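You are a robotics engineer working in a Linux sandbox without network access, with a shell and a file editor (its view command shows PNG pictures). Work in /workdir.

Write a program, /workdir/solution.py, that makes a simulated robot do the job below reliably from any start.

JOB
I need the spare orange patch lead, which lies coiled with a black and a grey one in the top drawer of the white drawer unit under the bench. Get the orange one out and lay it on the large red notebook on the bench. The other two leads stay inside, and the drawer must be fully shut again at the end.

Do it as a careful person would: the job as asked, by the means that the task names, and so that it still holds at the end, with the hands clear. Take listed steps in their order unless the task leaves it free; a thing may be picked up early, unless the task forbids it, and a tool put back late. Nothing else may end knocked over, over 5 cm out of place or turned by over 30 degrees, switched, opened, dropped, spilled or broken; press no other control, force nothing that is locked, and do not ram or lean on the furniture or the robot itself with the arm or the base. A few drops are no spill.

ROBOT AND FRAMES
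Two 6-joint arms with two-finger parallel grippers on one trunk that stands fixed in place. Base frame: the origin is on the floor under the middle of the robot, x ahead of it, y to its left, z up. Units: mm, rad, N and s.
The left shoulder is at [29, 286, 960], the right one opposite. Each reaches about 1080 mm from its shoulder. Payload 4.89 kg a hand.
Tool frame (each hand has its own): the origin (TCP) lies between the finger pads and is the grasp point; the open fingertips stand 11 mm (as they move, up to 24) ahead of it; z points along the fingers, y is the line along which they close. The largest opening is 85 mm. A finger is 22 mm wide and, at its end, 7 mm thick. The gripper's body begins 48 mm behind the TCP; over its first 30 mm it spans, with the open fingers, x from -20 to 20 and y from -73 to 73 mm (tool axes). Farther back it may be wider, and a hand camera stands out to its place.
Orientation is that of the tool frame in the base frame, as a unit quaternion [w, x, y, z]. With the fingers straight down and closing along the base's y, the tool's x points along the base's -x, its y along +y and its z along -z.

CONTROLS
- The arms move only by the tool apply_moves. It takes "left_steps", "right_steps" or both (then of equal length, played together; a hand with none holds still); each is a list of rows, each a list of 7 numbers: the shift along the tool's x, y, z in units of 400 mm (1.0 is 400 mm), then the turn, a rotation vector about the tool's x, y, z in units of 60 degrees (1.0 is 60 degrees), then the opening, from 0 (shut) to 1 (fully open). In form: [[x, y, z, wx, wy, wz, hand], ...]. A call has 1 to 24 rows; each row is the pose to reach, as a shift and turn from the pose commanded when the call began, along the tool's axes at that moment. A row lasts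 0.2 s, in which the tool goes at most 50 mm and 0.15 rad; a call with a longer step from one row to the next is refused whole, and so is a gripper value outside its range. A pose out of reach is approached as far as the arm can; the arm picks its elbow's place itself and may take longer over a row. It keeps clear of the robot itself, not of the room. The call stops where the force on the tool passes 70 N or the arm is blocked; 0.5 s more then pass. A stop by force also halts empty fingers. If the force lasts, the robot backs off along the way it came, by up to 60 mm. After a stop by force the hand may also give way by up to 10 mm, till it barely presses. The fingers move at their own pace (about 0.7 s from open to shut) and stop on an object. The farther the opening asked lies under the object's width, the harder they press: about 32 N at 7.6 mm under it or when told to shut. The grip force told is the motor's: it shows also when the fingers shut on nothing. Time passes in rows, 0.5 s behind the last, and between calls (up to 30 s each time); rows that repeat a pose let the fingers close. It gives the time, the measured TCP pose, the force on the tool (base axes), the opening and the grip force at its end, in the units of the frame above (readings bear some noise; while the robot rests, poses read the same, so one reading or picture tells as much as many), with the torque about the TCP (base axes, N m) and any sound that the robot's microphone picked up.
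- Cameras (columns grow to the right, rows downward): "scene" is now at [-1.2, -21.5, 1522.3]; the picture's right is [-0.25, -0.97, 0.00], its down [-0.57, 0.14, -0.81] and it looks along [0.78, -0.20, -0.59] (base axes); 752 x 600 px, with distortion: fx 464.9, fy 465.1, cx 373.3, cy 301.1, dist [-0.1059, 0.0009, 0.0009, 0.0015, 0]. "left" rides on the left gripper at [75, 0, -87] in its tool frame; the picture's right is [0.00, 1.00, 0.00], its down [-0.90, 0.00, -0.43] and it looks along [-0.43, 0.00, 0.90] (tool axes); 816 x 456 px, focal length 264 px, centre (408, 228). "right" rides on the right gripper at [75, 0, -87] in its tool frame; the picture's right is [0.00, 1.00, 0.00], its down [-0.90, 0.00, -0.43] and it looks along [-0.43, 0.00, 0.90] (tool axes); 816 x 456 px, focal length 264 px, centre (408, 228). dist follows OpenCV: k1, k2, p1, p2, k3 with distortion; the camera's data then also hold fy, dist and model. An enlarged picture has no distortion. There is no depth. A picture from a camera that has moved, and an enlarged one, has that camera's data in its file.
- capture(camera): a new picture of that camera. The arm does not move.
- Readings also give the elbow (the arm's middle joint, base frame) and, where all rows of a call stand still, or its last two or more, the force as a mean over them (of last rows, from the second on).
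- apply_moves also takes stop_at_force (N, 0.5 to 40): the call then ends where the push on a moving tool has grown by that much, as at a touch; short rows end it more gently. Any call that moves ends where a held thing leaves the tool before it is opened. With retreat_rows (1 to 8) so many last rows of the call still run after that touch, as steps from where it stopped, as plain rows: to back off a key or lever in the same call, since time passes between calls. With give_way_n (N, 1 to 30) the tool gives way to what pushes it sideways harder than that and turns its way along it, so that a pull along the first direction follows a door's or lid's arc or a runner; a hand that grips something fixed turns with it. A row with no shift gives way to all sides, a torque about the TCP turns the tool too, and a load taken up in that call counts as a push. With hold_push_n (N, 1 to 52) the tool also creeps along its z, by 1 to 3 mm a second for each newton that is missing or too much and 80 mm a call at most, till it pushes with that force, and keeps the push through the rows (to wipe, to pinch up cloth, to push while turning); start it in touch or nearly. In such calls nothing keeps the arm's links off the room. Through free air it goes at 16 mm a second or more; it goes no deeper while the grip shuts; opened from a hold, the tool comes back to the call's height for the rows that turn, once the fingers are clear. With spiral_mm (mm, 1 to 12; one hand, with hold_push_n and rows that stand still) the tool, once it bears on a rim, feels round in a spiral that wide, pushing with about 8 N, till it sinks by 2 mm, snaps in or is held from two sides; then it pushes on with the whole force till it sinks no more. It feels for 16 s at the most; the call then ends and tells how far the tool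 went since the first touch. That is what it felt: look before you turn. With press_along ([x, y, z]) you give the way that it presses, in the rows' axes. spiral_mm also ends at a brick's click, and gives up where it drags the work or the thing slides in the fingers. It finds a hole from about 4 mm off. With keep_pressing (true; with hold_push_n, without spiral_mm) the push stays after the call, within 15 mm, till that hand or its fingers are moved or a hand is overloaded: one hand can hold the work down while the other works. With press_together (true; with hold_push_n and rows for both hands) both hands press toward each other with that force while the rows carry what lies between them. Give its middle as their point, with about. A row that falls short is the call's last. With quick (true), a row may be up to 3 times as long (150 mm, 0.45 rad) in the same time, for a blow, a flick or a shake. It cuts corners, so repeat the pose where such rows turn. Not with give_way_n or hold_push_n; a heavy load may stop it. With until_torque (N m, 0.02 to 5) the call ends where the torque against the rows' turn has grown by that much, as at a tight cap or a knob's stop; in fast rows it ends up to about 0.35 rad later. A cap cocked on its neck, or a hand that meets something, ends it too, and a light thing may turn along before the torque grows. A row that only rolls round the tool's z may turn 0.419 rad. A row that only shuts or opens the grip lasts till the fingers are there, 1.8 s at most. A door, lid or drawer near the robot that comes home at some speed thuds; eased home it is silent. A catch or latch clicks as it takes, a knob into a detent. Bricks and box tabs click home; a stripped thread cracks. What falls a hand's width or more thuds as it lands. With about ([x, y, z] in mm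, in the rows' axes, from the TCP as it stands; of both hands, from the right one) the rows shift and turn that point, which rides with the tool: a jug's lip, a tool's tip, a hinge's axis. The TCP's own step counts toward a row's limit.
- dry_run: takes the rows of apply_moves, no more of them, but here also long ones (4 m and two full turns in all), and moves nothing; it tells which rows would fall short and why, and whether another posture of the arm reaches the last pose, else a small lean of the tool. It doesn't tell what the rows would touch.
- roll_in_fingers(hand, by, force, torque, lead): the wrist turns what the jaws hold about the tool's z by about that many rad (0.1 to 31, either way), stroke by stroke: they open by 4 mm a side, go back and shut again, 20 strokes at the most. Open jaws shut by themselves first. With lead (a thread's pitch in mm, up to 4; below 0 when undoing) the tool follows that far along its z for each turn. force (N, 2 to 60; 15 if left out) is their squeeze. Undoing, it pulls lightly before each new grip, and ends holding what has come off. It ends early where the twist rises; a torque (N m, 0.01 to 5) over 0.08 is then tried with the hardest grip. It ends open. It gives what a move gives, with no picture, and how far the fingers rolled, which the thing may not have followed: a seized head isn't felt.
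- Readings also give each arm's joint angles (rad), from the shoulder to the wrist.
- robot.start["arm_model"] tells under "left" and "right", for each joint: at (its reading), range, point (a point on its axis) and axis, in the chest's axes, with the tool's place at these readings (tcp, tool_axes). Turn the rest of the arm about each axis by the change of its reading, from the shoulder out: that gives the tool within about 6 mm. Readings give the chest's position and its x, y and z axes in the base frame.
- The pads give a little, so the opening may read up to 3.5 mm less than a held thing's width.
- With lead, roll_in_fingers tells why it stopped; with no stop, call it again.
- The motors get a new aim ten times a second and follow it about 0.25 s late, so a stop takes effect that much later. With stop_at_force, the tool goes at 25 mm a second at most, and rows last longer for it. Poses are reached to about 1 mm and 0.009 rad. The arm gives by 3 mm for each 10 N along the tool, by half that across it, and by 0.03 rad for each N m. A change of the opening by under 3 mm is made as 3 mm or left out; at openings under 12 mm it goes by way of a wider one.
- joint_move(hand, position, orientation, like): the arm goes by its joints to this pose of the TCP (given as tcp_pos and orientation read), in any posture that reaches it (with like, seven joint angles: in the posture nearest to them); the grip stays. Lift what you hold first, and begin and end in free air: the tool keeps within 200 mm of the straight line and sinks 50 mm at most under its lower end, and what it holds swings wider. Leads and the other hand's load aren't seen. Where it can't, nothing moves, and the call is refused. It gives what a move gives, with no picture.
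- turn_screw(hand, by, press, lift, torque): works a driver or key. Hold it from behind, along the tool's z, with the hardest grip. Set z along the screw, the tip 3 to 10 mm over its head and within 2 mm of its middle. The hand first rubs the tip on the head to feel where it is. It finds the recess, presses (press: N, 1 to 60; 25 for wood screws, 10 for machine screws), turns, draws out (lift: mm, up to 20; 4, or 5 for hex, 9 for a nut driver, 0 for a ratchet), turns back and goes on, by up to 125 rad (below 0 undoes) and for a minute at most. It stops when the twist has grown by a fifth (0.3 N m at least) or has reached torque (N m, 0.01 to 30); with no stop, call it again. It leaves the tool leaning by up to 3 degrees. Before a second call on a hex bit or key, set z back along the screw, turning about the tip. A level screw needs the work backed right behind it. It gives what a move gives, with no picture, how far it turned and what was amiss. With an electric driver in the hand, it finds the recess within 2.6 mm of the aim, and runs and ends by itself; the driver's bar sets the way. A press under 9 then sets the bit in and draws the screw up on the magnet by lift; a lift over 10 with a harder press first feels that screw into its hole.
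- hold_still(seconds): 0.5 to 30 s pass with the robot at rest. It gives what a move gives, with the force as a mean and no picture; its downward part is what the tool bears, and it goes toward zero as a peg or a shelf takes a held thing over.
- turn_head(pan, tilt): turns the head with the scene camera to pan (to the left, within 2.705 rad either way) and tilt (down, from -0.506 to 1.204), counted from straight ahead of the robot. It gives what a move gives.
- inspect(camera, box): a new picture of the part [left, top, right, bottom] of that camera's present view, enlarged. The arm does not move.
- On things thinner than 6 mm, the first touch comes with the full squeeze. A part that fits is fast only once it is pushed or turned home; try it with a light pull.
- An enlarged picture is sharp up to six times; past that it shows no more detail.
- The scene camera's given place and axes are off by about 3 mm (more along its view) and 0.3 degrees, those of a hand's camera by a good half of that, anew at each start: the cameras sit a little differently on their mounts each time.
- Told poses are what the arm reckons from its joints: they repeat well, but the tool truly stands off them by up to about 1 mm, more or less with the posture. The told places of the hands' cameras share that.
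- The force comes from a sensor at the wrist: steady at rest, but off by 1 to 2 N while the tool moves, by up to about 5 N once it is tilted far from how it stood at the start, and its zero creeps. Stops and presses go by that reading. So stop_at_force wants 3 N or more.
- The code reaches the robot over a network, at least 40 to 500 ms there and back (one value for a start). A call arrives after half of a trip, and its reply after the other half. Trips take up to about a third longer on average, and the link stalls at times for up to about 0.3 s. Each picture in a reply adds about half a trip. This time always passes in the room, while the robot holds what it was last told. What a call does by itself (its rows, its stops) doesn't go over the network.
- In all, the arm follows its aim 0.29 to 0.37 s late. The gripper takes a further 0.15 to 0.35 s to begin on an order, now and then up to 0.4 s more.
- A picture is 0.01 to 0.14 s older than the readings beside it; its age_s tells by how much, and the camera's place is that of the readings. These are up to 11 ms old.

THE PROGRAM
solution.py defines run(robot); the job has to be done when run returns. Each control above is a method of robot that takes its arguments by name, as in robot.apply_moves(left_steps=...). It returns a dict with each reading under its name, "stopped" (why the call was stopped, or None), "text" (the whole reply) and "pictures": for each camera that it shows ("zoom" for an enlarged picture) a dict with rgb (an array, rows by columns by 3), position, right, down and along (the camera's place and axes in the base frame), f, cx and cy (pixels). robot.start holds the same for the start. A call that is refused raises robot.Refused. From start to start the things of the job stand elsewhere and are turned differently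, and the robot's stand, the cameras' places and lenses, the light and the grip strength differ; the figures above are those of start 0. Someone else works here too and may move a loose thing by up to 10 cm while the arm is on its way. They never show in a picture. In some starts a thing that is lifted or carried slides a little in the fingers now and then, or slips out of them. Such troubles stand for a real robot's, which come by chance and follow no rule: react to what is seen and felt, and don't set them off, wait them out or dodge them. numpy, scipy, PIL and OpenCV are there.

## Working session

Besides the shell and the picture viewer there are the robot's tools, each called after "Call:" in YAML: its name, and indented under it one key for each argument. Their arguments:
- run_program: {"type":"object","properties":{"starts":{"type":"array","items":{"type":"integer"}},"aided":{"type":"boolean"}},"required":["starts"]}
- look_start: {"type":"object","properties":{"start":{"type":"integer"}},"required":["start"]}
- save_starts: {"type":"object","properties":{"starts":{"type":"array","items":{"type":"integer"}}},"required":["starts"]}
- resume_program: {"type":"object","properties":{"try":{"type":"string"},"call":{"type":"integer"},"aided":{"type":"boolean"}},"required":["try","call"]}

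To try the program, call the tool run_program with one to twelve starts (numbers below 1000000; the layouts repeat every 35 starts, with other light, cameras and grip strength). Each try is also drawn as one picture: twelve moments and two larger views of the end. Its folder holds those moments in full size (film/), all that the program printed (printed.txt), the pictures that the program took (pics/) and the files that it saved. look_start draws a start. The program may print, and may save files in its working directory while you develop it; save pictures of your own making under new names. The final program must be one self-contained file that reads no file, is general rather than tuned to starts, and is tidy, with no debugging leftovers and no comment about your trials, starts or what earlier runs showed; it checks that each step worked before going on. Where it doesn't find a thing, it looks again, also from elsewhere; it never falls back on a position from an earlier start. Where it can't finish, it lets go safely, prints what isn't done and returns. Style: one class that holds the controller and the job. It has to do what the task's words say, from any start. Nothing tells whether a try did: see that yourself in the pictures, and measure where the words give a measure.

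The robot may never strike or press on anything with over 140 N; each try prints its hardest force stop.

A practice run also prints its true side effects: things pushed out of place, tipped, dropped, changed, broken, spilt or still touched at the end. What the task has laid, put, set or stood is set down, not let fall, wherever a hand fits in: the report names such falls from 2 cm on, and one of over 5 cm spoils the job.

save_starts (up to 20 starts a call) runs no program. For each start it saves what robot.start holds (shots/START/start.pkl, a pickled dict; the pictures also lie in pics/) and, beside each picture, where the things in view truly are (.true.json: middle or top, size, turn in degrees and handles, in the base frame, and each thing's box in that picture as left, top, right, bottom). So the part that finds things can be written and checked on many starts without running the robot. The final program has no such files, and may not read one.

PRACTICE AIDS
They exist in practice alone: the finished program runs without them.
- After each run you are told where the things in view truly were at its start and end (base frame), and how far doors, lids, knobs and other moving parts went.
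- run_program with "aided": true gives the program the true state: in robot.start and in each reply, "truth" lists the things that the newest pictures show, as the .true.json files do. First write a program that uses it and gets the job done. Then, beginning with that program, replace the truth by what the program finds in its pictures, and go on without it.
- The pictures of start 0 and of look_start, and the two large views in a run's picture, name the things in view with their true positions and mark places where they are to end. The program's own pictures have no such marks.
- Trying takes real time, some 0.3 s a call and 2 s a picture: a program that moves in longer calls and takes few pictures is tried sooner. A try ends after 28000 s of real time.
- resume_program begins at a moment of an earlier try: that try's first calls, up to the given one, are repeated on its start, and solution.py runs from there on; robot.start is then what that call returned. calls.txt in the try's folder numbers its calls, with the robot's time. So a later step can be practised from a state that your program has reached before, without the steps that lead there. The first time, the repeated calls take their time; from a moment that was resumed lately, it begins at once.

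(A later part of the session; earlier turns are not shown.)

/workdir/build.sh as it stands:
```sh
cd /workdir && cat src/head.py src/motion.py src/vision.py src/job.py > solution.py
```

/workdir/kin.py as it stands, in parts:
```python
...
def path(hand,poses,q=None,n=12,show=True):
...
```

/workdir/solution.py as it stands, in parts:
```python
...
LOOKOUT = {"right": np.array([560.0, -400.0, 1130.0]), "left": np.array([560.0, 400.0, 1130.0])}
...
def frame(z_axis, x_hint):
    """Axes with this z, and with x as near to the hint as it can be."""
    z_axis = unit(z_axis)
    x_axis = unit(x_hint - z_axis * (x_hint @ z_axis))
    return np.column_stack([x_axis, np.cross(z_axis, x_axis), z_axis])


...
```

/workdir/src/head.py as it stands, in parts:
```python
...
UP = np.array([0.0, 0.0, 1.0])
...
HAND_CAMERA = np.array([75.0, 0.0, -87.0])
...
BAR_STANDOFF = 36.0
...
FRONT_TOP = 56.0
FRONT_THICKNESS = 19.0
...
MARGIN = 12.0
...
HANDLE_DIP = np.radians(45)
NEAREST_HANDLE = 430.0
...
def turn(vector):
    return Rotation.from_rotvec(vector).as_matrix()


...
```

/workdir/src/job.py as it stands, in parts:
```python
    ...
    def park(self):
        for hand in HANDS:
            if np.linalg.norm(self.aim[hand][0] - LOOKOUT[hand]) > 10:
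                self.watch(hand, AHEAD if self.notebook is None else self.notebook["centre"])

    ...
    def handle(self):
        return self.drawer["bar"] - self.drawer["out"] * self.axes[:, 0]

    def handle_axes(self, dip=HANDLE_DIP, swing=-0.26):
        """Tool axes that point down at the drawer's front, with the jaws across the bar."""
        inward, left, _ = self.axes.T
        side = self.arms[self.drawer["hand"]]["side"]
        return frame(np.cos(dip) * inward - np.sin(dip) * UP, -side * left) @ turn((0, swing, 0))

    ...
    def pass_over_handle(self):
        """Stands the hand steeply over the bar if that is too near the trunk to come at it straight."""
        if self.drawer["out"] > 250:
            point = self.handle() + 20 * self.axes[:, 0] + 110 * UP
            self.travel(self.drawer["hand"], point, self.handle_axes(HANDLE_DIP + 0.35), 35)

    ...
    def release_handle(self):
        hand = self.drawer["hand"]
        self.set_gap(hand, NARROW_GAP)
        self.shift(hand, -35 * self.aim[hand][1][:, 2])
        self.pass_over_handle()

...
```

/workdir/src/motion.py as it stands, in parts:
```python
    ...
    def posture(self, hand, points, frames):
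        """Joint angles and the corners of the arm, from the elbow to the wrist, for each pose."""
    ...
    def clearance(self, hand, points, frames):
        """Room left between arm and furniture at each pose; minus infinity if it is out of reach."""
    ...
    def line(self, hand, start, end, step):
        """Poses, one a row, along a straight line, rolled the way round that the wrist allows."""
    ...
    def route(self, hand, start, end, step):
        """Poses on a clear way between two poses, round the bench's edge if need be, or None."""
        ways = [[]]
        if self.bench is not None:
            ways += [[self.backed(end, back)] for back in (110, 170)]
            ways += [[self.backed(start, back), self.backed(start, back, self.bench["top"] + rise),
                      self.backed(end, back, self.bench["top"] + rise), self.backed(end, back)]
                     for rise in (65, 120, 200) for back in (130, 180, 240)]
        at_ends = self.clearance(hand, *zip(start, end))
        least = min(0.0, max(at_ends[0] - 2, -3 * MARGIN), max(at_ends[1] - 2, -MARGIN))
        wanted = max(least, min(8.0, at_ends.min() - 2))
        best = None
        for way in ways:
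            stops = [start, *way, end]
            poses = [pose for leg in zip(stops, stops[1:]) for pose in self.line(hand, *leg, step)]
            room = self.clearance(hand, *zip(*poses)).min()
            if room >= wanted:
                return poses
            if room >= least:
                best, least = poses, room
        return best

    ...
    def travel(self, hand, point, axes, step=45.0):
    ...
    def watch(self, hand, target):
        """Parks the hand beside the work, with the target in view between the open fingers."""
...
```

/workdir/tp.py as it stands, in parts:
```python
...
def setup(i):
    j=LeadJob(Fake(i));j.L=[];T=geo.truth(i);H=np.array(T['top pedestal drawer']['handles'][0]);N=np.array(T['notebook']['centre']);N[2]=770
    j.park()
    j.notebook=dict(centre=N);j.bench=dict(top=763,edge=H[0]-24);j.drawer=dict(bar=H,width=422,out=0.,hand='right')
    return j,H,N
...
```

```bash
cd /workdir && cat src/vision.py; cat runs/015_start40/log.txt; cat runs/015_start40/printed.txt; tail -20 runs/015_start40/calls.txt
```

```text
    # ------------------------------------------------------------------ cameras

    @staticmethod
    def lens(picture):
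        """A picture's camera axes (as rows), focal lengths, centre and distortion."""
        return (np.array([picture["right"], picture["down"], picture["along"]], float),
                np.array([picture["f"], picture.get("fy", picture["f"])]),
                np.array([picture["cx"], picture["cy"]]),
                np.array(picture.get("dist", np.zeros(5)), float))

    def pixels(self, picture, points):
        axes, focal, centre, (k1, k2, p1, p2, k3) = self.lens(picture)
        seen = (points - picture["position"]) @ axes.T
        x, y = (np.clip(seen[..., i] / np.maximum(seen[..., 2], 1e-3), -9, 9) for i in (0, 1))
        r2 = np.minimum(x * x + y * y, 2.5)
        gain = 1 + r2 * (k1 + r2 * (k2 + r2 * k3)) + 2 * (p1 * y + p2 * x)
        return centre + focal * np.stack([x * gain + p2 * r2, y * gain + p1 * r2], axis=-1)

    def on_plane(self, picture, pixels, point, normal=UP):
        """Where the rays through these pixels meet a plane."""
        axes, focal, centre, distortion = self.lens(picture)
        flat = cv2.undistortPoints(((pixels - centre) / focal).reshape(-1, 1, 2), np.eye(3), distortion)
        rays = cv2.convertPointsToHomogeneous(flat).reshape(-1, 3) @ axes
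        eye = picture["position"]
        return eye + rays * ((point - eye) @ normal / (rays @ normal + 1e-9))[:, None]

    def sample(self, picture, points, image=None):
        """The picture, or an image made from it, read off at a grid of points in the room."""
        image = picture["rgb"] if image is None else image
        return cv2.remap(image, self.pixels(picture, points).astype(np.float32), None,
                         cv2.INTER_LINEAR, borderMode=cv2.BORDER_REPLICATE)

    @staticmethod
    def grid(origin, row_axis, rows, column_axis, columns):
        return origin + rows[:, None, None] * row_axis + columns[None, :, None] * column_axis

    @staticmethod
    def crossing(sightings):
        """The point nearest to the lines of sight, given as (picture, point); near ones count more."""
        matrix, vector = np.zeros((3, 3)), np.zeros(3)
        for picture, point in sightings:
            sight = point - picture["position"]
            weight = (np.eye(3) - np.outer(unit(sight), unit(sight))) / (sight @ sight + 200**2)
            matrix += weight
            vector += weight @ picture["position"]
        return np.linalg.solve(matrix, vector)

    def capture(self, camera):
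        self.last_picture[camera] = self.robot.capture(camera=camera)["pictures"][camera]
        return self.last_picture[camera]

    def close_up(self, camera, target, radius):
        """An enlarged picture of the surroundings of a point."""
        view = dict(self.last_picture[camera])
        if camera in HANDS:
            point, axes = self.pose(camera)
            view["position"] = point + axes @ HAND_CAMERA
            view["right"], view["down"], view["along"] = HAND_CAMERA_AXES @ axes.T
        size = np.array(view["rgb"].shape[1::-1])
        around = self.pixels(view, target + radius * np.vstack([np.eye(3), -np.eye(3)]))
        low, high = np.clip(around.min(axis=0), 0, size), np.clip(around.max(axis=0), 0, size)
        if min(high - low) < 40:
            return self.capture(camera)
        box = [int(value) for value in (*low, *high)]
        return self.robot.inspect(camera=camera, box=box)["pictures"]["zoom"]

    @staticmethod
    def channels(picture, blur=0.8):
        """Red, green and blue, smoothed and lifted so that ratios stay calm in the dark."""
        return cv2.split(cv2.GaussianBlur(picture["rgb"].astype(np.float32), (0, 0), blur) + 8)

    @staticmethod
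    def outlines(picture, mask, least_angle):
        """Outlines of the mask's patches that look large enough and are wholly in the picture."""
        mask = cv2.morphologyEx(mask.astype(np.uint8), cv2.MORPH_OPEN, np.ones((3, 3), np.uint8))
        contours, _ = cv2.findContours(mask, cv2.RETR_LIST, cv2.CHAIN_APPROX_SIMPLE)
        return [contour[:, 0] for contour in contours
                if -cv2.contourArea(contour, True) > (least_angle * picture["f"])**2
                and contour.min() > 1 and np.all(contour < np.array(mask.shape[::-1]) - 2)]

    # ------------------------------------------------------------------ finding the furniture

    def spot_fronts(self, picture):
        """Pale upright rectangles of a drawer unit's size that stand on the floor, the best first."""
        red, green, blue = self.channels(picture, picture["f"] / 450)
        tint = np.log(red / blue)
        shapes = [self.upright_rectangle(picture, outline)
                  for most_tint in np.arange(0.06, 0.95, 0.07) for least_light in (35, 50, 70, 100)
                  for outline in self.outlines(picture, (tint < most_tint) & (green > least_light), 0.12)]
        fronts = []
        for shape in sorted(shapes, key=lambda shape: -shape["fill"]):
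            if (shape["fill"] > 0.85 and 250 < shape["width"] < 650 and 400 < shape["height"] < 800
                    and all(apart(shape["foot"], front["foot"]) > 150 for front in fronts)):
                fronts.append(shape)
        return fronts

    def upright_rectangle(self, picture, outline):
        """Place and size of an outline, taken as an upright panel that ends just over the floor."""
        feet = outline[[np.argmax(outline @ (-1, 1)), np.argmax(outline @ (1, 1))]]
        left, right = self.on_plane(picture, feet, PLINTH * UP)
        axes = frame(UP, np.cross(left - right, UP) + 1e-6)
        flat = ((self.on_plane(picture, outline, left, axes[:, 0]) @ axes)[:, 1:]).astype(np.float32)
        width, height = np.ptp(flat, axis=0)
        return {"foot": (left + right) / 2, "axes": axes, "width": width, "height": height,
                "fill": cv2.contourArea(flat) / (width * height + 1)}

    def spot_bars(self, picture, front):
        """The middles of the bar handles down the middle of a front, the highest first."""
        inward = front["axes"][:, 0]
        bars = []
        for height in np.arange(front["height"] - 60, 40, -30):
            guess = front["foot"] - BAR_STANDOFF * inward + height * UP
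            seen = self.spot_bar(picture, guess, front["axes"], 20)
            if seen is not None:
                seen = self.spot_bar(picture, seen, front["axes"], 50)
            if seen is not None:
                bar = self.along_sight(picture, seen, guess, inward)
                if all(other[2] - bar[2] > 70 for other in bars):
                    bars.append(bar)
        return bars

    def spot_bar(self, picture, guess, axes, reach):
        """A point on the line of sight to the middle of a level bar near the guess, or None."""
        eye, along = picture["position"], axes[:, 1]
        rows, columns = np.arange(-reach - 12, reach + 13.0), np.arange(-135, 136.0)
        points = self.grid(guess, unit(np.cross(guess - eye, along)), rows, along, columns)
        image = ndimage.median_filter(np.log(self.sample(picture, points) + 10.0), (1, 5, 1))
        steps = np.linalg.norm(ndimage.correlate1d(image, [-1] * 4 + [0] * 5 + [1] * 4, axis=1), axis=2)
        steps = np.sqrt(steps / 4)
        band = np.r_[[-1 / 12] * 6, 0, [1 / 11] * 11, 0, [-1 / 12] * 6]
        ends = ndimage.uniform_filter1d(ndimage.correlate1d(steps, band, axis=0), 5, axis=1)
        streaks = np.abs(ndimage.gaussian_filter(image.mean(axis=2), (0.8, 3), order=(1, 0)))
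        streaks = np.cumsum(ndimage.uniform_filter1d(streaks, 13, axis=0), axis=1)
        best, found = 0.14, None
        for half in range(int(0.45 * BAR_LENGTH), int(0.56 * BAR_LENGTH)):
            middles = np.arange(half + 20, len(columns) - half - 20)
            first, last = middles - half, middles + half
            inside = (streaks[:, last] - streaks[:, first]) / (2 * half)
            outside = (streaks[:, last + 20] - streaks[:, last + 6]
                       + streaks[:, first - 6] - streaks[:, first - 20]) / 28
            score = np.cbrt(np.maximum(ends[:, first], 0) * np.maximum(ends[:, last], 0)
                            * np.maximum(inside - outside, 0))[12:-12]
            row, column = np.unravel_index(score.argmax(), score.shape)
            if score[row, column] > best:
                best, found = score[row, column], points[row + 12, middles[column]]
                self.dbg=(round(float(best),2),2*half)
        return found

    @staticmethod
    def along_sight(picture, seen, point, normal):
        """Seen points, slid along their lines of sight into a plane."""
        eye = picture["position"]
        return eye + (seen - eye) * ((point - eye) @ normal) / ((seen - eye) @ normal[:, None] + 1e-9)

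    def level_axes(self, picture, front):
        """The furniture's axes (in, left, up): those in which its long edges are level."""
        def sharpness(axes):
            points = self.grid(front["foot"], UP, np.arange(0, front["height"] + 200, 1.0),
                               axes[:, 1], np.linspace(-0.45, 0.45, 120) * front["width"])
            return np.sum(np.diff(self.sample(picture, points).mean(axis=(1, 2)))**2)

        return max(turn(np.outer(np.arange(-0.12, 0.12, 0.002), UP)) @ front["axes"], key=sharpness)

    def spot_bench_edge(self, picture, bar, top):
        """How far ahead the bench's top begins: the sharpest rise in light above the handle."""
        ahead = np.arange(-200.0, 150.0)
        points = self.grid(np.r_[bar[:2], top], self.axes[:, 0], ahead,
                           self.axes[:, 1], np.arange(-200.0, 400.0, 4))
        light = np.median(self.sample(picture, points).mean(axis=2), axis=1)
        return bar @ self.axes[:, 0] + ahead[ndimage.gaussian_filter1d(light, 3, order=1).argmax()]

    # ------------------------------------------------------------------ finding the loose things

    def spot_notebook(self, picture, height, slack):
        """The best red rectangle of the notebook's size that lies flat at this height, or None."""
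        red, green, blue = self.channels(picture)
        redness = np.log(red * blue / green**2)
        found = []
        for least in np.arange(-0.1, 0.9, 0.05):
            mask = (redness > least) & (red > 1.1 * np.maximum(green, blue))
            for outline in self.outlines(picture, mask, 0.05):
                flat = self.on_plane(picture, outline, height * UP)[:, :2].astype(np.float32)
                centre, size, angle = cv2.minAreaRect(flat)
                misfit = np.abs(np.sort(size) / NOTEBOOK_SIZE - 1).max()
                fill = cv2.contourArea(cv2.convexHull(flat)) / (np.prod(size) + 1)
                if misfit < slack and fill > 0.85:
                    found.append({"centre": np.r_[centre, height], "size": np.array(size), "fill": fill,
                                  "axes": turn(np.radians(angle) * UP)})
        return max(found, key=lambda notebook: notebook["fill"], default=None)

    def orangeness(self, picture):
        red, green, blue = self.channels(picture, 0.6)
        return np.log(np.minimum(green, 0.85 * red) / blue)

    def darkness(self, picture):
        return -np.log(self.channels(picture, 0.6)[0])

    def spot_rings(self, picture, image, middle, reach, least):
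        """Middles of the coil-sized rings in an image, on the level of a point, the plainest first."""
        span = np.arange(-reach, reach, 2.0)
        points = self.grid(middle, self.axes[:, 0], span, self.axes[:, 1], span)
        plan = cv2.GaussianBlur(self.sample(picture, points, image), (0, 0), 1.0)
        crest = cv2.dilate(plan, np.ones((3, 3), np.uint8))
        votes = 0
        for spoke in SPOKES[:, :2]:
            on, inside, outside = (
                np.roll(layer, np.round(-spoke * (COIL_RADIUS + off) / 2).astype(int), axis=(0, 1))
                for layer, off in ((crest, 0), (plan, -24), (plan, 22)))
            votes += np.clip((on - np.maximum(inside, outside) - 0.1) / 0.2, 0, 1) / len(SPOKES)
        votes = cv2.GaussianBlur(votes, (0, 0), 1.5)
        peaks = (votes == ndimage.maximum_filter(votes, 41)) & (votes > least)
        self.dbg = np.sort(votes[votes == ndimage.maximum_filter(votes, 41)])[::-1][:4]
        return list(points[peaks][np.argsort(-votes[peaks])])

    def ring_marks(self, picture, centre, normal):
        """Points on the middle of the orange wall, all round a ring that is roughly known."""
        radii = COIL_RADIUS + np.arange(-30.0, 31.0)
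        spokes = SPOKES @ frame(normal, SPOKES[0]).T
        cuts = self.sample(picture, centre + radii[:, None] * spokes[:, None], self.orangeness(picture))
        cuts = cuts - np.maximum(cuts[:, :8].min(axis=1), cuts[:, -8:].min(axis=1))[:, None]
        peaks = cuts.max(axis=1)
        wall = cuts > 0.45 * peaks[:, None]
        widths = wall.sum(axis=1)
        plain = (widths >= 6) & (widths <= 36) & (peaks > max(0.55 * np.percentile(peaks, 80), 0.25))
        return centre + spokes[plain] * (wall[plain] @ radii / widths[plain])[:, None]

    def fit_ring(self, pictures, centre):
        """Middle and axis of the orange coil from several views of it, or None if they don't agree."""
        def misses(ring):
            middle, normal = ring[:3], unit(np.r_[ring[3:], 1])
            marks = np.vstack([self.along_sight(*sighting, middle, normal) for sighting in sightings])
            return np.linalg.norm(marks - middle, axis=1) - COIL_RADIUS

        def cost(ring):
            return np.r_[weights * np.arctan(misses(ring) / 4), ring[3:], 0.01 * (ring[:3] - centre)]

        ring = np.r_[centre, 0, 0]
        for _ in range(3):
            sightings = [(picture, self.ring_marks(picture, ring[:3], np.r_[ring[3:], 1]))
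                         for picture in pictures]
            weights = np.hstack([300 / (np.linalg.norm(seen - picture["position"], axis=1) + 150)
                                 for picture, seen in sightings])
            ring = least_squares(cost, ring, x_scale=[1, 1, 1, 0.02, 0.02]).x
        self.dbg = [len(s[1]) for s in sightings], float(np.round(np.median(np.abs(misses(ring))), 1))
        if np.sum(np.abs(misses(ring)) < 6) < 0.6 * len(SPOKES):
            return None
        return {"centre": ring[:3], "normal": unit(np.r_[ring[3:], 1])}

10 notebook [ 951.9 -119.8  770.2] [153.5 216.7] 3 5.8 False
10 unit [ 875.3 -121.2  507.4] 3 419.8 568.4 0.1 763.7 846.2 (0.0, 0.9)
18 bar [ 859.9 -120.8  520.1] (0.28, 182)
26 handle 11.5 [ 1.1 -0.4  3.1]
29 slide 30.0 [ 4.2 -1.4  1.5] 11.5 None
34 slide 384.9 [ 4.3  4.7 -0.7] 11.5 None
37 slide 429.9 [ 4.8  3.5 -0.5] 11.5 None
48 notebook [ 952.5 -120.   769.7] [149.6 211. ] 3 5.7 False
53 lead [ 686.  -204.9  503.1] [ 688.2 -206.5  500.4] [-1.9  0.5] ([34, 33, 32], 1.5)
53 others [614.  -22.6] [844.  -30.4] [ 686.2 -204.5]
53 overhang inf
53 plan 1.1 right [-51.7  -9.1  14.5] lean 0.0
59 lead [ 690.2 -208.5  500.4] [ 688.8 -205.5  505.2] [-1.5  2.2] ([15, 29, 31], 1.5)
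65 touch 6.5 [ 636.9 -214.1  513.2] [-0.8  0.7  1.3]
68 grip 19.2 [-0.4  0.5  2.2]
70 lead [ 686.8 -205.5  545.2] [ 686.5 -205.5  546.3] [1.1 1.1] ([10, 25, 26], 2.7)
70 hold [ 0.4 -2.2 -1.2] 19.2
70 lay 0.3 [ 903.  -129.1  828.2]
79 follow [-2.7  6.8] [-7.6  4.9]
79 lead [ 950.5 -120.   820.4] [ 953.6 -122.3  817.3] [-0.6  3.8] ([20, 28, 24], 3.6)
79 hold [-2.5  0.7  3.1] 19.2
79 lay 0.3 [ 903.9 -135.5  833.6]
85 touch -4.0 [ 903.9 -135.6  797.6] [-2.1 -0.2  1.5]
94 notebook [ 951.8 -119.8  769.9] [150.5 212.2] 3 6.0 False
94 lead [ 955.8 -125.8  778.9] [ 952.4 -119.2  782.7] [-1.2  0.8] ([31, 31, 32], 1.5)
94 others [ 948.4 -113.2]
94 overhang -14.5
107 notebook [ 951.8 -119.7  770. ] [150.2 211.7] 3 5.8 False
107 lead [ 955.8 -123.7  779. ] [ 952.5 -119.   782.7] [-1.3  0.7] ([30, 31, 30], 1.3)
107 others [ 948.5 -113. ]
107 overhang -14.1
Stopped: the right arm has no clear way.
Not done: the top drawer is not fully shut.
66 94.7 s inspect
67 94.9 s inspect
68 95.2 s inspect
69 95.6 s capture
70 95.9 s inspect
71 96.1 s inspect
72 96.4 s inspect
73 96.7 s inspect
74 101.2 s apply_moves
75 104.9 s apply_moves
76 106.7 s apply_moves
77 106.8 s capture
78 107.2 s inspect
79 107.4 s inspect
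80 107.7 s inspect
81 108.1 s capture
82 108.3 s inspect
83 108.6 s inspect
84 108.8 s inspect
85 109.2 s inspect
```

```bash
cd /workdir && cat fake.py tp.py; cat tw.py
```

```text
import numpy as np,geo,copy
from scipy.spatial.transform import Rotation as Rot
class Fake:
    class Refused(Exception):pass
    def __init__(s,i):
        s.start=geo.start(i);s.start['truth']=list(geo.truth(i).values());s.s=dict(s.start)
    def apply_moves(s,left_steps=None,right_steps=None,**k):
        s.s=dict(s.s)
        for h,rows in(('left',left_steps),('right',right_steps)):
            if rows:
                assert len(rows)<=24
                a=np.array([[0]*7]+rows);assert np.linalg.norm(np.diff(a[:,:3],axis=0),axis=1).max()*400<=50
                r=Rot.from_rotvec(a[:,3:6]*np.pi/3);assert (r[:-1].inv()*r[1:]).magnitude().max()<=.15
                R=Rot.from_quat(s.s[h+'_orientation'],scalar_first=True)
                s.s[h+'_tcp_pos']=s.s[h+'_tcp_pos']+R.apply(a[-1,:3]*400);s.s[h+'_orientation']=(R*r[-1]).as_quat(scalar_first=True)
                s.s['t']+=len(rows)*.2+.8
        return s.s
    def capture(s,**k):return s.start
    inspect=capture
    def turn_head(s,**k):return s.s
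# offline planning test
import sys,time
from solution import *
import geo
from fake import Fake
np.set_printoptions(suppress=True,precision=1,linewidth=200)
LeadJob.log=lambda s,*w:s.L.append(' '.join(str(round(float(x),1) if isinstance(x,float) else x) for x in w))
def setup(i):
    j=LeadJob(Fake(i));j.L=[];T=geo.truth(i);H=np.array(T['top pedestal drawer']['handles'][0]);N=np.array(T['notebook']['centre']);N[2]=770
    j.park()
    j.notebook=dict(centre=N);j.bench=dict(top=763,edge=H[0]-24);j.drawer=dict(bar=H,width=422,out=0.,hand='right')
    return j,H,N
if __name__=='__main__':
  for i in range(20):
   for depth in (255,345):
    j,H,N=setup(i)
    try:
        j.park()
        for dip in np.radians([45,8,27,0,38]):
            ax=j.handle_axes(swing=.17);j.travel('right',H-290*j.handle_axes(dip,0)[:,2]-ax@HAND_CAMERA,ax)
        ax=j.handle_axes();j.travel('right',H-35*ax[:,2],ax)
        j.drawer['out']=min(455,H[0]-430);j.aim['right']=(j.handle(),ax);j.release_handle();j.park()
        c=j.handle()+[depth,-98,-17]
        for h in HANDS:j.watch(h,c)
        t=time.time()
        hand,off,ax=j.plan_grip(dict(centre=c,others=[j.handle()+[200,60,-17],j.handle()+[430,50,-17]]))
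        j.L.append('%.2fs'%(time.time()-t))
        j.travel(hand,c+off+HOVER*UP,ax)
        j.load[hand]=list((60*SPOKES[::3]-9*UP-off)@ax)
        j.travel(hand,*j.over_notebook(hand,-off@ax),25);j.load[hand]=[]
        j.park();j.pass_over_handle()
    except RuntimeError as e:j.L.append('FAIL '+str(e))
    print(i,depth,H[:2],N[:2],' | '.join(j.L))
from tp import *
j,H,N=setup(0);bad=0
for h in HANDS:
  for x in (380,430,500,560,650,800,950,1100,1300):
    for y in (-350,-250,-120,0,120,250,350):
      for z in (500,780):
        try:j.watch(h,np.array([x,y,z],float))
        except RuntimeError:print(h[0],x,y,z,end='; ')
```

```bash
cd /workdir && cat > tf.py <<'EOF'
# fuzz the drawer's routes
from tp import *
import collections
rng=np.random.default_rng(int(sys.argv[1]) if len(sys.argv)>1 else 0)
fails=collections.Counter();n=0
base={}
for k in range(400):
    i=rng.integers(20)
    if i not in base: base[i]=setup(i)
    import copy
    j0,H,N=base[i]
    j=copy.copy(j0);j.robot=copy.copy(j0.robot);j.aim=dict(j0.aim);j.gap=dict(j0.gap);j.L=[]
    H=np.array([rng.choice([815,865,915]),rng.choice([-20,-70,-120]),516.])+rng.uniform(-7,7,3)
    j.bench=dict(top=763+rng.uniform(-4,4),edge=H[0]-24+rng.uniform(-12,6));j.drawer=dict(bar=H,width=420+rng.uniform(-8,8),out=0.,hand='right')
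    j.axes=turn(np.radians(rng.uniform(-1,1))*UP)
    stage='sight'
    try:
        for dip in np.radians([45,8,40,0,34,4]):
            stage='sight%d'%np.degrees(dip)
            ax=j.handle_axes(swing=.17);j.travel('right',H-290*j.handle_axes(dip,0)[:,2]-ax@HAND_CAMERA,ax)
        stage='pre0';ax=j.handle_axes();j.travel('right',H-35*ax[:,2],ax)
        j.drawer['out']=min(455,H[0]-NEAREST_HANDLE) if rng.random()<.7 else rng.uniform(0,min(455,H[0]-NEAREST_HANDLE))
        j.aim['right']=(j.handle(),ax);stage='release';j.release_handle();stage='park';j.park()
        stage='watch';j.watch('right',j.handle()) if rng.random()<.3 else j.watch('right',N)
        stage='over';j.pass_over_handle()
        stage='pre';j.travel('right',j.handle()-35*ax[:,2],ax,25)
        j.drawer['out']=0;j.aim['right']=(j.handle(),ax);stage='release2';j.release_handle()
        stage='sight2';ax=j.handle_axes(swing=.17);j.travel('right',H-290*j.handle_axes(HANDLE_DIP,0)[:,2]-ax@HAND_CAMERA,ax)
        stage='park2';j.park()
    except RuntimeError as e:
        fails[stage]+=1;print(stage,H,j.drawer['out'],j.clearance('right',*j.aim['right']))
print(fails)
EOF
python tf.py | tail -40
```

```text
pre [ 816.6 -126.6  519.1] 386.601225457286 [38.1]
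pre [ 862.8 -123.7  520.5] 432.7843971028859 [38.4]
pre [ 821.5 -120.6  522.3] 391.4716595288065 [38.6]
pre [ 819.2 -121.5  521. ] 389.202696076509 [38.5]
pre [ 821.3 -124.4  520.7] 391.2641456061083 [38.1]
pre [ 809.2 -114.9  520.1] 379.1894766222206 [39.2]
pre [ 819.1 -121.7  522. ] 389.08107522567025 [38.4]
pre [ 871.6 -125.2  521. ] 441.6123311946196 [38.2]
pre [ 813.  -124.4  518.9] 383.0424325645778 [38.2]
pre [ 815.8 -120.8  519. ] 385.80675015175086 [38.7]
pre [ 866.5 -122.9  522.8] 436.5347303563361 [38.4]
pre [ 859.3 -121.9  521.7] 429.27316508317347 [38.4]
pre [ 867.  -126.8  520.4] 437.0042243397595 [38.]
pre [ 820.7 -118.3  521.7] 390.6900508878232 [38.9]
pre [ 865.4 -125.7  519.3] 435.3799410596723 [38.]
pre [ 866.  -122.2  519.6] 436.0088867098989 [38.5]
pre [ 810.6 -123.1  519.2] 380.64410972507414 [38.4]
pre [ 859.7 -119.3  520. ] 429.6525374731027 [38.8]
pre [ 818.8 -120.3  520.9] 388.7919242890151 [38.7]
pre [ 809.2 -123.   518.6] 379.23719194651846 [38.3]
pre [ 858.4 -123.6  522.2] 428.4007762912505 [38.3]
pre [ 813.3 -126.   521.3] 383.2502921326185 [38.1]
pre [ 859.5 -118.9  521.5] 429.54270334329203 [38.9]
pre [ 816.  -119.9  520.4] 385.9748775783811 [38.8]
pre [ 812.9 -121.3  521.8] 382.9197504916003 [38.5]
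Counter({'pre': 25})
```

```bash
cd /workdir && cat > tmp/t1.py <<'EOF'
import sys;sys.path.insert(0,'/workdir')
from tp import *
j,H,N=setup(5)
for H in ([859.9,-120.8,520.1],[865,-120,516],[865,-70,520],[865,-20,520],[865,-170,520]):
  H=np.array(H);j.drawer['bar']=H;j.drawer['out']=H[0]-430
  ax=j.handle_axes()
  print(H)
  for b in (0,15,25,35,45):
    p=j.handle()-b*ax[:,2]
    print(b,p,j.clearance('right',p,ax),np.round(j.posture('right',p[None],ax[None])[0][0],2).tolist())
print(j.arms['right']['range'].round(2).tolist())
EOF
python tmp/t1.py
```

```text
[ 859.9 -120.8  520.1]
0 [ 430.  -120.8  520.1] [8.4] [0.42, 1.61, 2.1, 4.52, 1.61, -1.28]
15 [ 419.7 -124.7  530.4] [18.7] [0.42, 1.6, 2.14, 4.56, 1.61, -1.28]
25 [ 412.9 -127.2  537.2] [25.5] [0.42, 1.6, 2.16, 4.58, 1.62, -1.28]
35 [ 406.1 -129.8  544. ] [19.1] [0.42, 1.59, 2.19, 4.6, 1.62, -1.28]
45 [ 399.2 -132.4  550.9] [12.2] [0.42, 1.59, 2.22, 4.62, 1.62, -1.28]
[ 865 -120  516]
0 [ 430. -120.  516.] [8.4] [0.42, 1.62, 2.09, 4.52, 1.61, -1.28]
15 [ 419.7 -123.9  526.3] [18.7] [0.42, 1.61, 2.13, 4.55, 1.62, -1.28]
25 [ 412.9 -126.4  533.1] [25.5] [0.42, 1.61, 2.15, 4.58, 1.62, -1.28]
35 [ 406.1 -129.   539.9] [19.3] [0.42, 1.6, 2.18, 4.6, 1.62, -1.27]
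45 [ 399.2 -131.6  546.8] [12.2] [0.43, 1.6, 2.21, 4.62, 1.62, -1.27]
[865 -70 520]
0 [430. -70. 520.] [8.4] [0.56, 1.55, 2.03, 4.39, 1.72, -1.18]
15 [419.7 -73.9 530.3] [18.7] [0.57, 1.54, 2.07, 4.42, 1.72, -1.17]
25 [412.9 -76.4 537.1] [25.5] [0.58, 1.53, 2.1, 4.43, 1.73, -1.17]
35 [406.1 -79.  543.9] [19.1] [0.58, 1.52, 2.12, 4.45, 1.73, -1.17]
45 [399.2 -81.6 550.8] [12.2] [0.59, 1.52, 2.15, 4.47, 1.74, -1.16]
[865 -20 520]
0 [430. -20. 520.] [8.4] [0.68, 1.51, 1.95, 4.25, 1.8, -1.1]
15 [419.7 -23.9 530.3] [18.7] [0.69, 1.49, 1.99, 4.27, 1.81, -1.09]
25 [412.9 -26.4 537.1] [25.5] [0.7, 1.48, 2.02, 4.29, 1.81, -1.08]
35 [406.1 -29.  543.9] [19.1] [0.7, 1.47, 2.05, 4.3, 1.82, -1.08]
45 [399.2 -31.6 550.8] [12.2] [0.71, 1.46, 2.07, 4.32, 1.82, -1.07]
[ 865 -170  520]
0 [ 430. -170.  520.] [8.4] [0.24, 1.67, 2.15, 4.64, 1.48, -1.4]
15 [ 419.7 -173.9  530.3] [18.7] [0.23, 1.67, 2.19, 4.68, 1.48, -1.41]
25 [ 412.9 -176.4  537.1] [25.5] [0.23, 1.67, 2.22, 4.71, 1.48, -1.41]
35 [ 406.1 -179.   543.9] [19.1] [0.23, 1.67, 2.24, 4.73, 1.47, -1.41]
45 [ 399.2 -181.6  550.8] [-inf] [0.22, 1.68, 2.27, 4.76, 1.47, -1.41]
[[-2.97, 2.97], [-1.66, 1.95], [0.03, 2.86], [-1.15, 4.76], [-2.97, 2.97], [-3.05, 3.05]]
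```

```bash
cd /workdir && cat > tmp/t1.py <<'EOF'
import sys;sys.path.insert(0,'/workdir')
from tp import *
j,H,N=setup(5)
for H in ([859.9,-120.8,520.1],[865,-120,516],[865,-70,520],[865,-20,520],[865,-170,520]):
  H=np.array(H);j.drawer['bar']=H;j.drawer['out']=H[0]-430
  ax=j.handle_axes()
  s=(j.handle() + 20 * j.axes[:, 0] + 110 * UP, j.handle_axes(HANDLE_DIP + 0.35))
  e=(j.handle()-35*ax[:,2],ax)
  P=[s]+j.line('right',s,e,10)
  print(H,j.clearance('right',*zip(*P)))
  print(np.round(j.posture('right',np.array([p for p,_ in P]),np.array([a for _,a in P]))[0][:,3],2).tolist())
EOF
python tmp/t1.py
```

```text
[ 859.9 -120.8  520.1] [38.6 29.  19.8 10.7  2.3 -0.9  3.3  9.9 16.1 19.9 19.1]
[3.9, 3.99, 4.08, 4.16, 4.23, 4.31, 4.37, 4.44, 4.5, 4.55, 4.6]
[ 865 -120  516] [38.7 29.1 19.8 10.8  3.   1.3  6.5 12.9 19.5 22.8 19.3]
[3.91, 4.0, 4.08, 4.16, 4.23, 4.31, 4.37, 4.44, 4.5, 4.55, 4.6]
[865 -70 520] [44.4 34.9 25.7 16.7  8.3  4.5  7.2 13.3 18.6 21.9 19.1]
[3.8, 3.88, 3.96, 4.04, 4.11, 4.17, 4.24, 4.3, 4.35, 4.4, 4.45]
[865 -20 520] [45.4 40.7 31.5 22.5 13.9  9.4 10.7 16.3 20.6 23.5 19.1]
[3.7, 3.77, 3.84, 3.91, 3.98, 4.04, 4.1, 4.15, 4.21, 4.26, 4.3]
[ 865 -170  520] [33.7 24.  14.6  5.4 -3.2 -6.2 -0.9  6.3 13.3 17.8 19.1]
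[3.99, 4.08, 4.17, 4.26, 4.34, 4.42, 4.49, 4.56, 4.62, 4.68, 4.73]
```

```bash
cd /workdir && cat > tmp/t1.py <<'EOF'
import sys;sys.path.insert(0,'/workdir')
from tp import *
import solution
j,H,N=setup(5)
def test(inn,up,dd):
  out=[]
  for H in ([859.9,-126.8,523],[865,-120,510],[865,-70,520],[865,-20,520],[815,-126,523],[915,-126,523]):
    H=np.array(H);j.drawer['bar']=H;j.drawer['out']=min(455,H[0]-430);j.bench['edge']=H[0]-30
    ax=j.handle_axes()
    s=(j.handle() + inn * j.axes[:, 0] + up * UP, j.handle_axes(HANDLE_DIP + dd))
    e=(j.handle()-35*ax[:,2],ax)
    P=[s]+j.line('right',s,e,10)
    l=(LOOKOUT['right'],frame(N - LOOKOUT['right'], -UP) @ turn((0, 0.2, 0)))
    Q=j.line('right',l,s,20)
    out.append((j.clearance('right',*zip(*P)).min(),j.clearance('right',*zip(*Q)).min()))
  return np.array(out).min(axis=0)
for inn in (-10,0,10,20):
  for up in (90,110,130):
    print(inn,up,*[test(inn,up,dd) for dd in (.25,.35,.45,.55)])
EOF
python tmp/t1.py
```

```text
-10 90 [-14.7  -5.1] [-12.    9.1] [-9.8 25.1] [-9.2 34.2]
-10 110 [-19.3  -5.1] [-16.7   9.1] [-13.8  25.3] [-12.7  44.3]
-10 130 [-21.6  -5.1] [-19.1   9.4] [-17.7  26.9] [-15.   48.6]
0 90 [-8.1  4.4] [-6.9 18.7] [-6.5 32. ] [-3.6 29.8]
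0 110 [-13.1   4.4] [-11.7  18.7] [-10.2  35. ] [-8.6 48.9]
0 130 [-17.    4.4] [-14.5  18.9] [-13.5  36.5] [-12.1  57.8]
10 90 [-2.2 14. ] [-1.5 28.3] [-2.2 29.6] [-1.  27.4]
10 110 [-8. 14.] [-7.1 28.3] [-5.2 44.6] [-5.9 47.3]
10 130 [-11.9  14. ] [-10.8  28.5] [-10.1  46. ] [-7.8 67.2]
20 90 [ 2.8 23.7] [ 2.3 31.3] [ 2.3 29.2] [ 1.7 27.1]
20 110 [-2.7 23.7] [-2.9 37.9] [-2.2 47.5] [-2.4 47.1]
20 130 [-7.1 23.7] [-6.2 38.2] [-6.4 55.6] [-5.2 66.4]
```

```bash
cd /workdir && sed -i 's/for inn in (-10,0,10,20):/for inn in (20,30,40,50,60):/; s/for up in (90,110,130):/for up in (70,80,90,100,110):/' tmp/t1.py && python tmp/t1.py
```

```text
20 70 [ 5.  13.2] [ 3.4 11.3] [1.9 9.2] [0.4 7.1]
20 80 [ 6.2 23.2] [ 5.4 21.3] [ 4.3 19.2] [ 4.1 17.1]
20 90 [ 2.8 23.7] [ 2.3 31.3] [ 2.3 29.2] [ 1.7 27.1]
20 100 [ 0.4 23.7] [ 0.1 37.9] [-0.7 39.2] [ 0.8 37.1]
20 110 [-2.7 23.7] [-2.9 37.9] [-2.2 47.5] [-2.4 47.1]
30 70 [ 0.8 13.1] [-0.5 11.3] [-1.9  9.2] [-3.2  7.1]
30 80 [ 6. 16.] [ 4.6 17.8] [ 3.3 19.2] [ 1.9 17.1]
30 90 [ 7.9 21.8] [ 7.1 23.8] [ 5.2 25.9] [ 6.  27.1]
30 100 [ 5.  29.2] [ 3.7 31.3] [ 3.2 33.5] [ 2.7 35.6]
30 110 [ 1.9 33.3] [ 1.3 39.7] [ 1.6 41.9] [ 0.6 44. ]
40 70 [-2.1  3.2] [-3.4  4.6] [-4.6  6.1] [-5.9  7.5]
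40 80 [2.1 7.6] [0.9 9.7] [-0.3 11.7] [-1.6 13.7]
40 90 [ 5.9 15.2] [ 4.8 17.4] [ 3.7 19.6] [ 2.6 21.7]
40 100 [ 9.2 24. ] [ 7.9 26.2] [ 6.3 28.4] [ 6.2 30.6]
40 110 [ 6.5 33.3] [ 5.  35.5] [ 4.8 37.7] [ 3.6 39.9]
50 70 [-6.3 -6.3] [-6.2 -4.4] [-7.3 -2.4] [-8.3 -0.5]
50 80 [-1.   1.7] [-2.1  3.9] [-3.2  6.1] [-4.3  8.3]
50 90 [ 3.5 11.3] [ 2.4 13.4] [ 1.4 15.6] [ 0.3 17.8]
50 100 [ 6.6 21.1] [ 5.6 23.2] [ 4.6 25.4] [ 3.6 27.6]
50 110 [ 9.4 31.1] [ 8.4 33.1] [ 7.5 35.2] [ 6.4 37.4]
60 70 [-9.2 -9.2] [-8.4 -7.3] [-9.3 -5.2] [-10.3  -3.1]
60 80 [-4.4  0.8] [-4.6  2.7] [-5.6  4.8] [-6.6  6.9]
60 90 [ 0.5 10.8] [-0.5 12.7] [-1.4 14.8] [-2.4 16.9]
60 100 [ 3.6 20.8] [ 2.7 22.7] [ 1.8 24.8] [ 0.9 26.9]
60 110 [ 6.4 30.8] [ 5.6 32.7] [ 4.7 34.8] [ 3.9 36.9]
```

```bash
cd /workdir && python - <<'EOF'
import re
p='src/job.py';s=open(p).read()
s=s.replace('''        """Stands the hand steeply over the bar if that is too near the trunk to come at it straight."""
        if self.drawer["out"] > 250:
            point = self.handle() + 20 * self.axes[:, 0] + 110 * UP
''','''        """Stands the hand steeply over the front if the bar is too near the trunk to come at straight."""
        if self.drawer["out"] > 250:
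            point = self.handle() + self.axes @ (BAR_STANDOFF + FRONT_THICKNESS / 2, 0, FRONT_TOP + 55)
''')
open(p,'w').write(s)
p='src/motion.py';s=open(p).read()
s=s.replace("least = min(0.0, max(at_ends[0]","least = min(-MARGIN / 3, max(at_ends[0]")
open(p,'w').write(s)
EOF
sh build.sh; python tf.py 1| tail; python tf.py 2 | tail; python tp.py | cut -c1-170
```

```text
Counter()
Counter()
0 255 [865. -70.] [ 959. -189.] plan -1.0 right [-52.5   0.   14.5] lean 0.0 | 0.46s | lay -1.0 [ 907.3 -198.1  833.5]
0 345 [865. -70.] [ 959. -189.] plan -1.0 right [-52.5   0.   14.5] lean 0.0 | 0.43s | lay -1.0 [ 907.3 -198.1  833.5]
1 255 [865. -70.] [942. 149.] plan -1.5 left [-40.2  33.7  14.5] lean 0.0 | 0.42s | lay -1.5 [890.3 158.1 833.5]
1 345 [865. -70.] [942. 149.] plan -1.5 left [-45.5  26.3  14.5] lean 0.0 | 0.43s | lay -1.5 [890.3 158.1 833.5]
2 255 [865. -70.] [947.  74.] plan 1.2 left [-40.2  33.7  14.5] lean 0.0 | 0.44s | lay 1.2 [897.7  92.  833.5]
2 345 [865. -70.] [947.  74.] plan 1.2 left [-40.2  33.7  14.5] lean 0.0 | 0.43s | lay 1.2 [897.7  92.  833.5]
3 255 [815. -70.] [899. -12.] plan -0.5 right [-52.5   0.   14.5] lean 0.0 | 0.41s | lay -0.5 [849.7 -30.  833.5]
3 345 [815. -70.] [899. -12.] plan 0.7 right [-52.5   0.   14.5] lean 0.0 | 0.41s | lay -0.5 [849.7 -30.  833.5]
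4 255 [865. -20.] [964. -28.] plan 4.6 right [-50.5  14.8  16.5] lean 14.0 | 0.34s | lay 1.6 [913.5 -13.2 835.5]
4 345 [865. -20.] [964. -28.] plan 4.6 right [-50.5  14.8  16.5] lean 14.0 | 0.33s | lay 1.6 [913.5 -13.2 835.5]
5 255 [ 865. -120.] [ 951. -122.] plan -0.1 right [-52.5   0.   14.5] lean 0.0 | 0.32s | lay -0.1 [ 899.3 -131.1  833.5]
5 345 [ 865. -120.] [ 951. -122.] plan -0.1 right [-52.5   0.   14.5] lean 0.0 | 0.32s | lay -0.1 [ 899.3 -131.1  833.5]
6 255 [865. -20.] [944.  95.] plan 0.2 left [-40.2  33.7  14.5] lean 0.0 | 0.32s | lay 0.2 [894.7 113.  833.5]
6 345 [865. -20.] [944.  95.] plan 0.2 left [-40.2  33.7  14.5] lean 0.0 | 0.32s | lay 0.2 [894.7 113.  833.5]
7 255 [ 865. -120.] [931. -85.] plan -0.6 right [-52.5   0.   14.5] lean 0.0 | 0.32s | lay -0.6 [879.3 -94.1 833.5]
7 345 [ 865. -120.] [931. -85.] plan -0.6 right [-52.5   0.   14.5] lean 0.0 | 0.34s | lay -0.6 [879.3 -94.1 833.5]
8 255 [915. -70.] [1011.  -26.] plan 11.0 right [-38.8  36.   16.9] lean 28.0 | 0.41s | lay 1.4 [966.5   2.7 835.9]
8 345 [915. -70.] [1011.  -26.] plan 11.0 right [-38.8  36.   16.9] lean 28.0 | 0.43s | lay 1.4 [966.5   2.7 835.9]
9 255 [815. -70.] [ 901. -135.] plan -1.6 right [-52.5   0.   14.5] lean 0.0 | 0.32s | lay -1.6 [ 848.5 -135.   833.5]
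9 345 [815. -70.] [ 901. -135.] plan -0.4 right [-52.5   0.   14.5] lean 0.0 | 0.36s | lay -1.6 [ 848.5 -135.   833.5]
10 255 [865. -70.] [951. -76.] plan 1.6 right [-52.5   0.   14.5] lean 0.0 | 0.41s | lay 1.6 [899.3 -85.1 833.5]
10 345 [865. -70.] [951. -76.] plan 1.6 right [-52.5   0.   14.5] lean 0.0 | 0.34s | lay 1.6 [899.3 -85.1 833.5]
11 255 [915. -20.] [1018.   29.] plan 11.6 left [-51.6 -11.7  16.9] lean 28.0 | 0.37s | lay 2.0 [973.5   0.3 835.9]
11 345 [915. -20.] [1018.   29.] plan 11.6 left [-48.8 -20.5  16.9] lean 28.0 | 0.41s | lay 2.0 [973.5   0.3 835.9]
12 255 [865. -20.] [923. 104.] plan -1.6 left [-45.5  26.3  14.5] lean 0.0 | 0.41s | lay -1.6 [871.3 113.1 833.5]
12 345 [865. -20.] [923. 104.] plan -1.5 left [-45.5  26.3  14.5] lean 0.0 | 0.37s | lay -1.5 [871.3 113.1 833.5]
13 255 [865. -70.] [ 962. -187.] plan -0.7 right [-52.5   0.   14.5] lean 0.0 | 0.37s | lay -0.7 [ 910.3 -196.1  833.5]
13 345 [865. -70.] [ 962. -187.] plan -0.7 right [-52.5   0.   14.5] lean 0.0 | 0.38s | lay -0.7 [ 910.3 -196.1  833.5]
14 255 [865. -70.] [938. -95.] plan -0.3 right [-52.5   0.   14.5] lean 0.0 | 0.37s | lay -0.3 [ 886.3 -104.1  833.5]
14 345 [865. -70.] [938. -95.] plan -0.3 right [-52.5   0.   14.5] lean 0.0 | 0.40s | lay -0.3 [ 886.3 -104.1  833.5]
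15 255 [ 865. -120.] [ 971. -103.] plan 2.6 right [-42.4  31.1  16.5] lean 14.0 | 0.39s | lay -0.4 [923.8 -79.7 835.5]
15 345 [ 865. -120.] [ 971. -103.] plan 2.6 right [-42.4  31.1  16.5] lean 14.0 | 0.34s | lay -0.4 [923.8 -79.7 835.5]
16 255 [865. -20.] [963. 130.] plan 0.8 left [-45.5  26.3  14.5] lean 0.0 | 0.33s | lay 0.8 [911.3 139.1 833.5]
16 345 [865. -20.] [963. 130.] plan 0.8 left [-45.5  26.3  14.5] lean 0.0 | 0.32s | lay 0.8 [911.3 139.1 833.5]
17 255 [ 915. -120.] [1033.   29.] plan 19.6 left [-52.5   9.4  15.8] lean 42.0 | 0.34s | lay -0.2 [986.7   2.5 834.8]
17 345 [ 915. -120.] [1033.   29.] plan 19.4 left [-52.6  -9.1  15.8] lean 42.0 | 0.34s | lay -0.3 [986.7   2.5 834.8]
18 255 [865. -70.] [934.  29.] plan 1.9 left [-40.2  33.7  14.5] lean 0.0 | 0.33s | lay 1.9 [884.7  47.  833.5]
18 345 [865. -70.] [934.  29.] plan 1.9 left [-40.2  33.7  14.5] lean 0.0 | 0.32s | lay 1.9 [884.7  47.  833.5]
19 255 [815. -70.] [917. 151.] plan -1.6 left [-45.5  26.3  14.5] lean 0.0 | 0.32s | lay -1.6 [864.5 151.  833.5]
19 345 [815. -70.] [917. 151.] plan -0.3 left [-52.5   0.   14.5] lean 0.0 | 0.31s | lay -1.5 [865.3 141.9 833.5]
```

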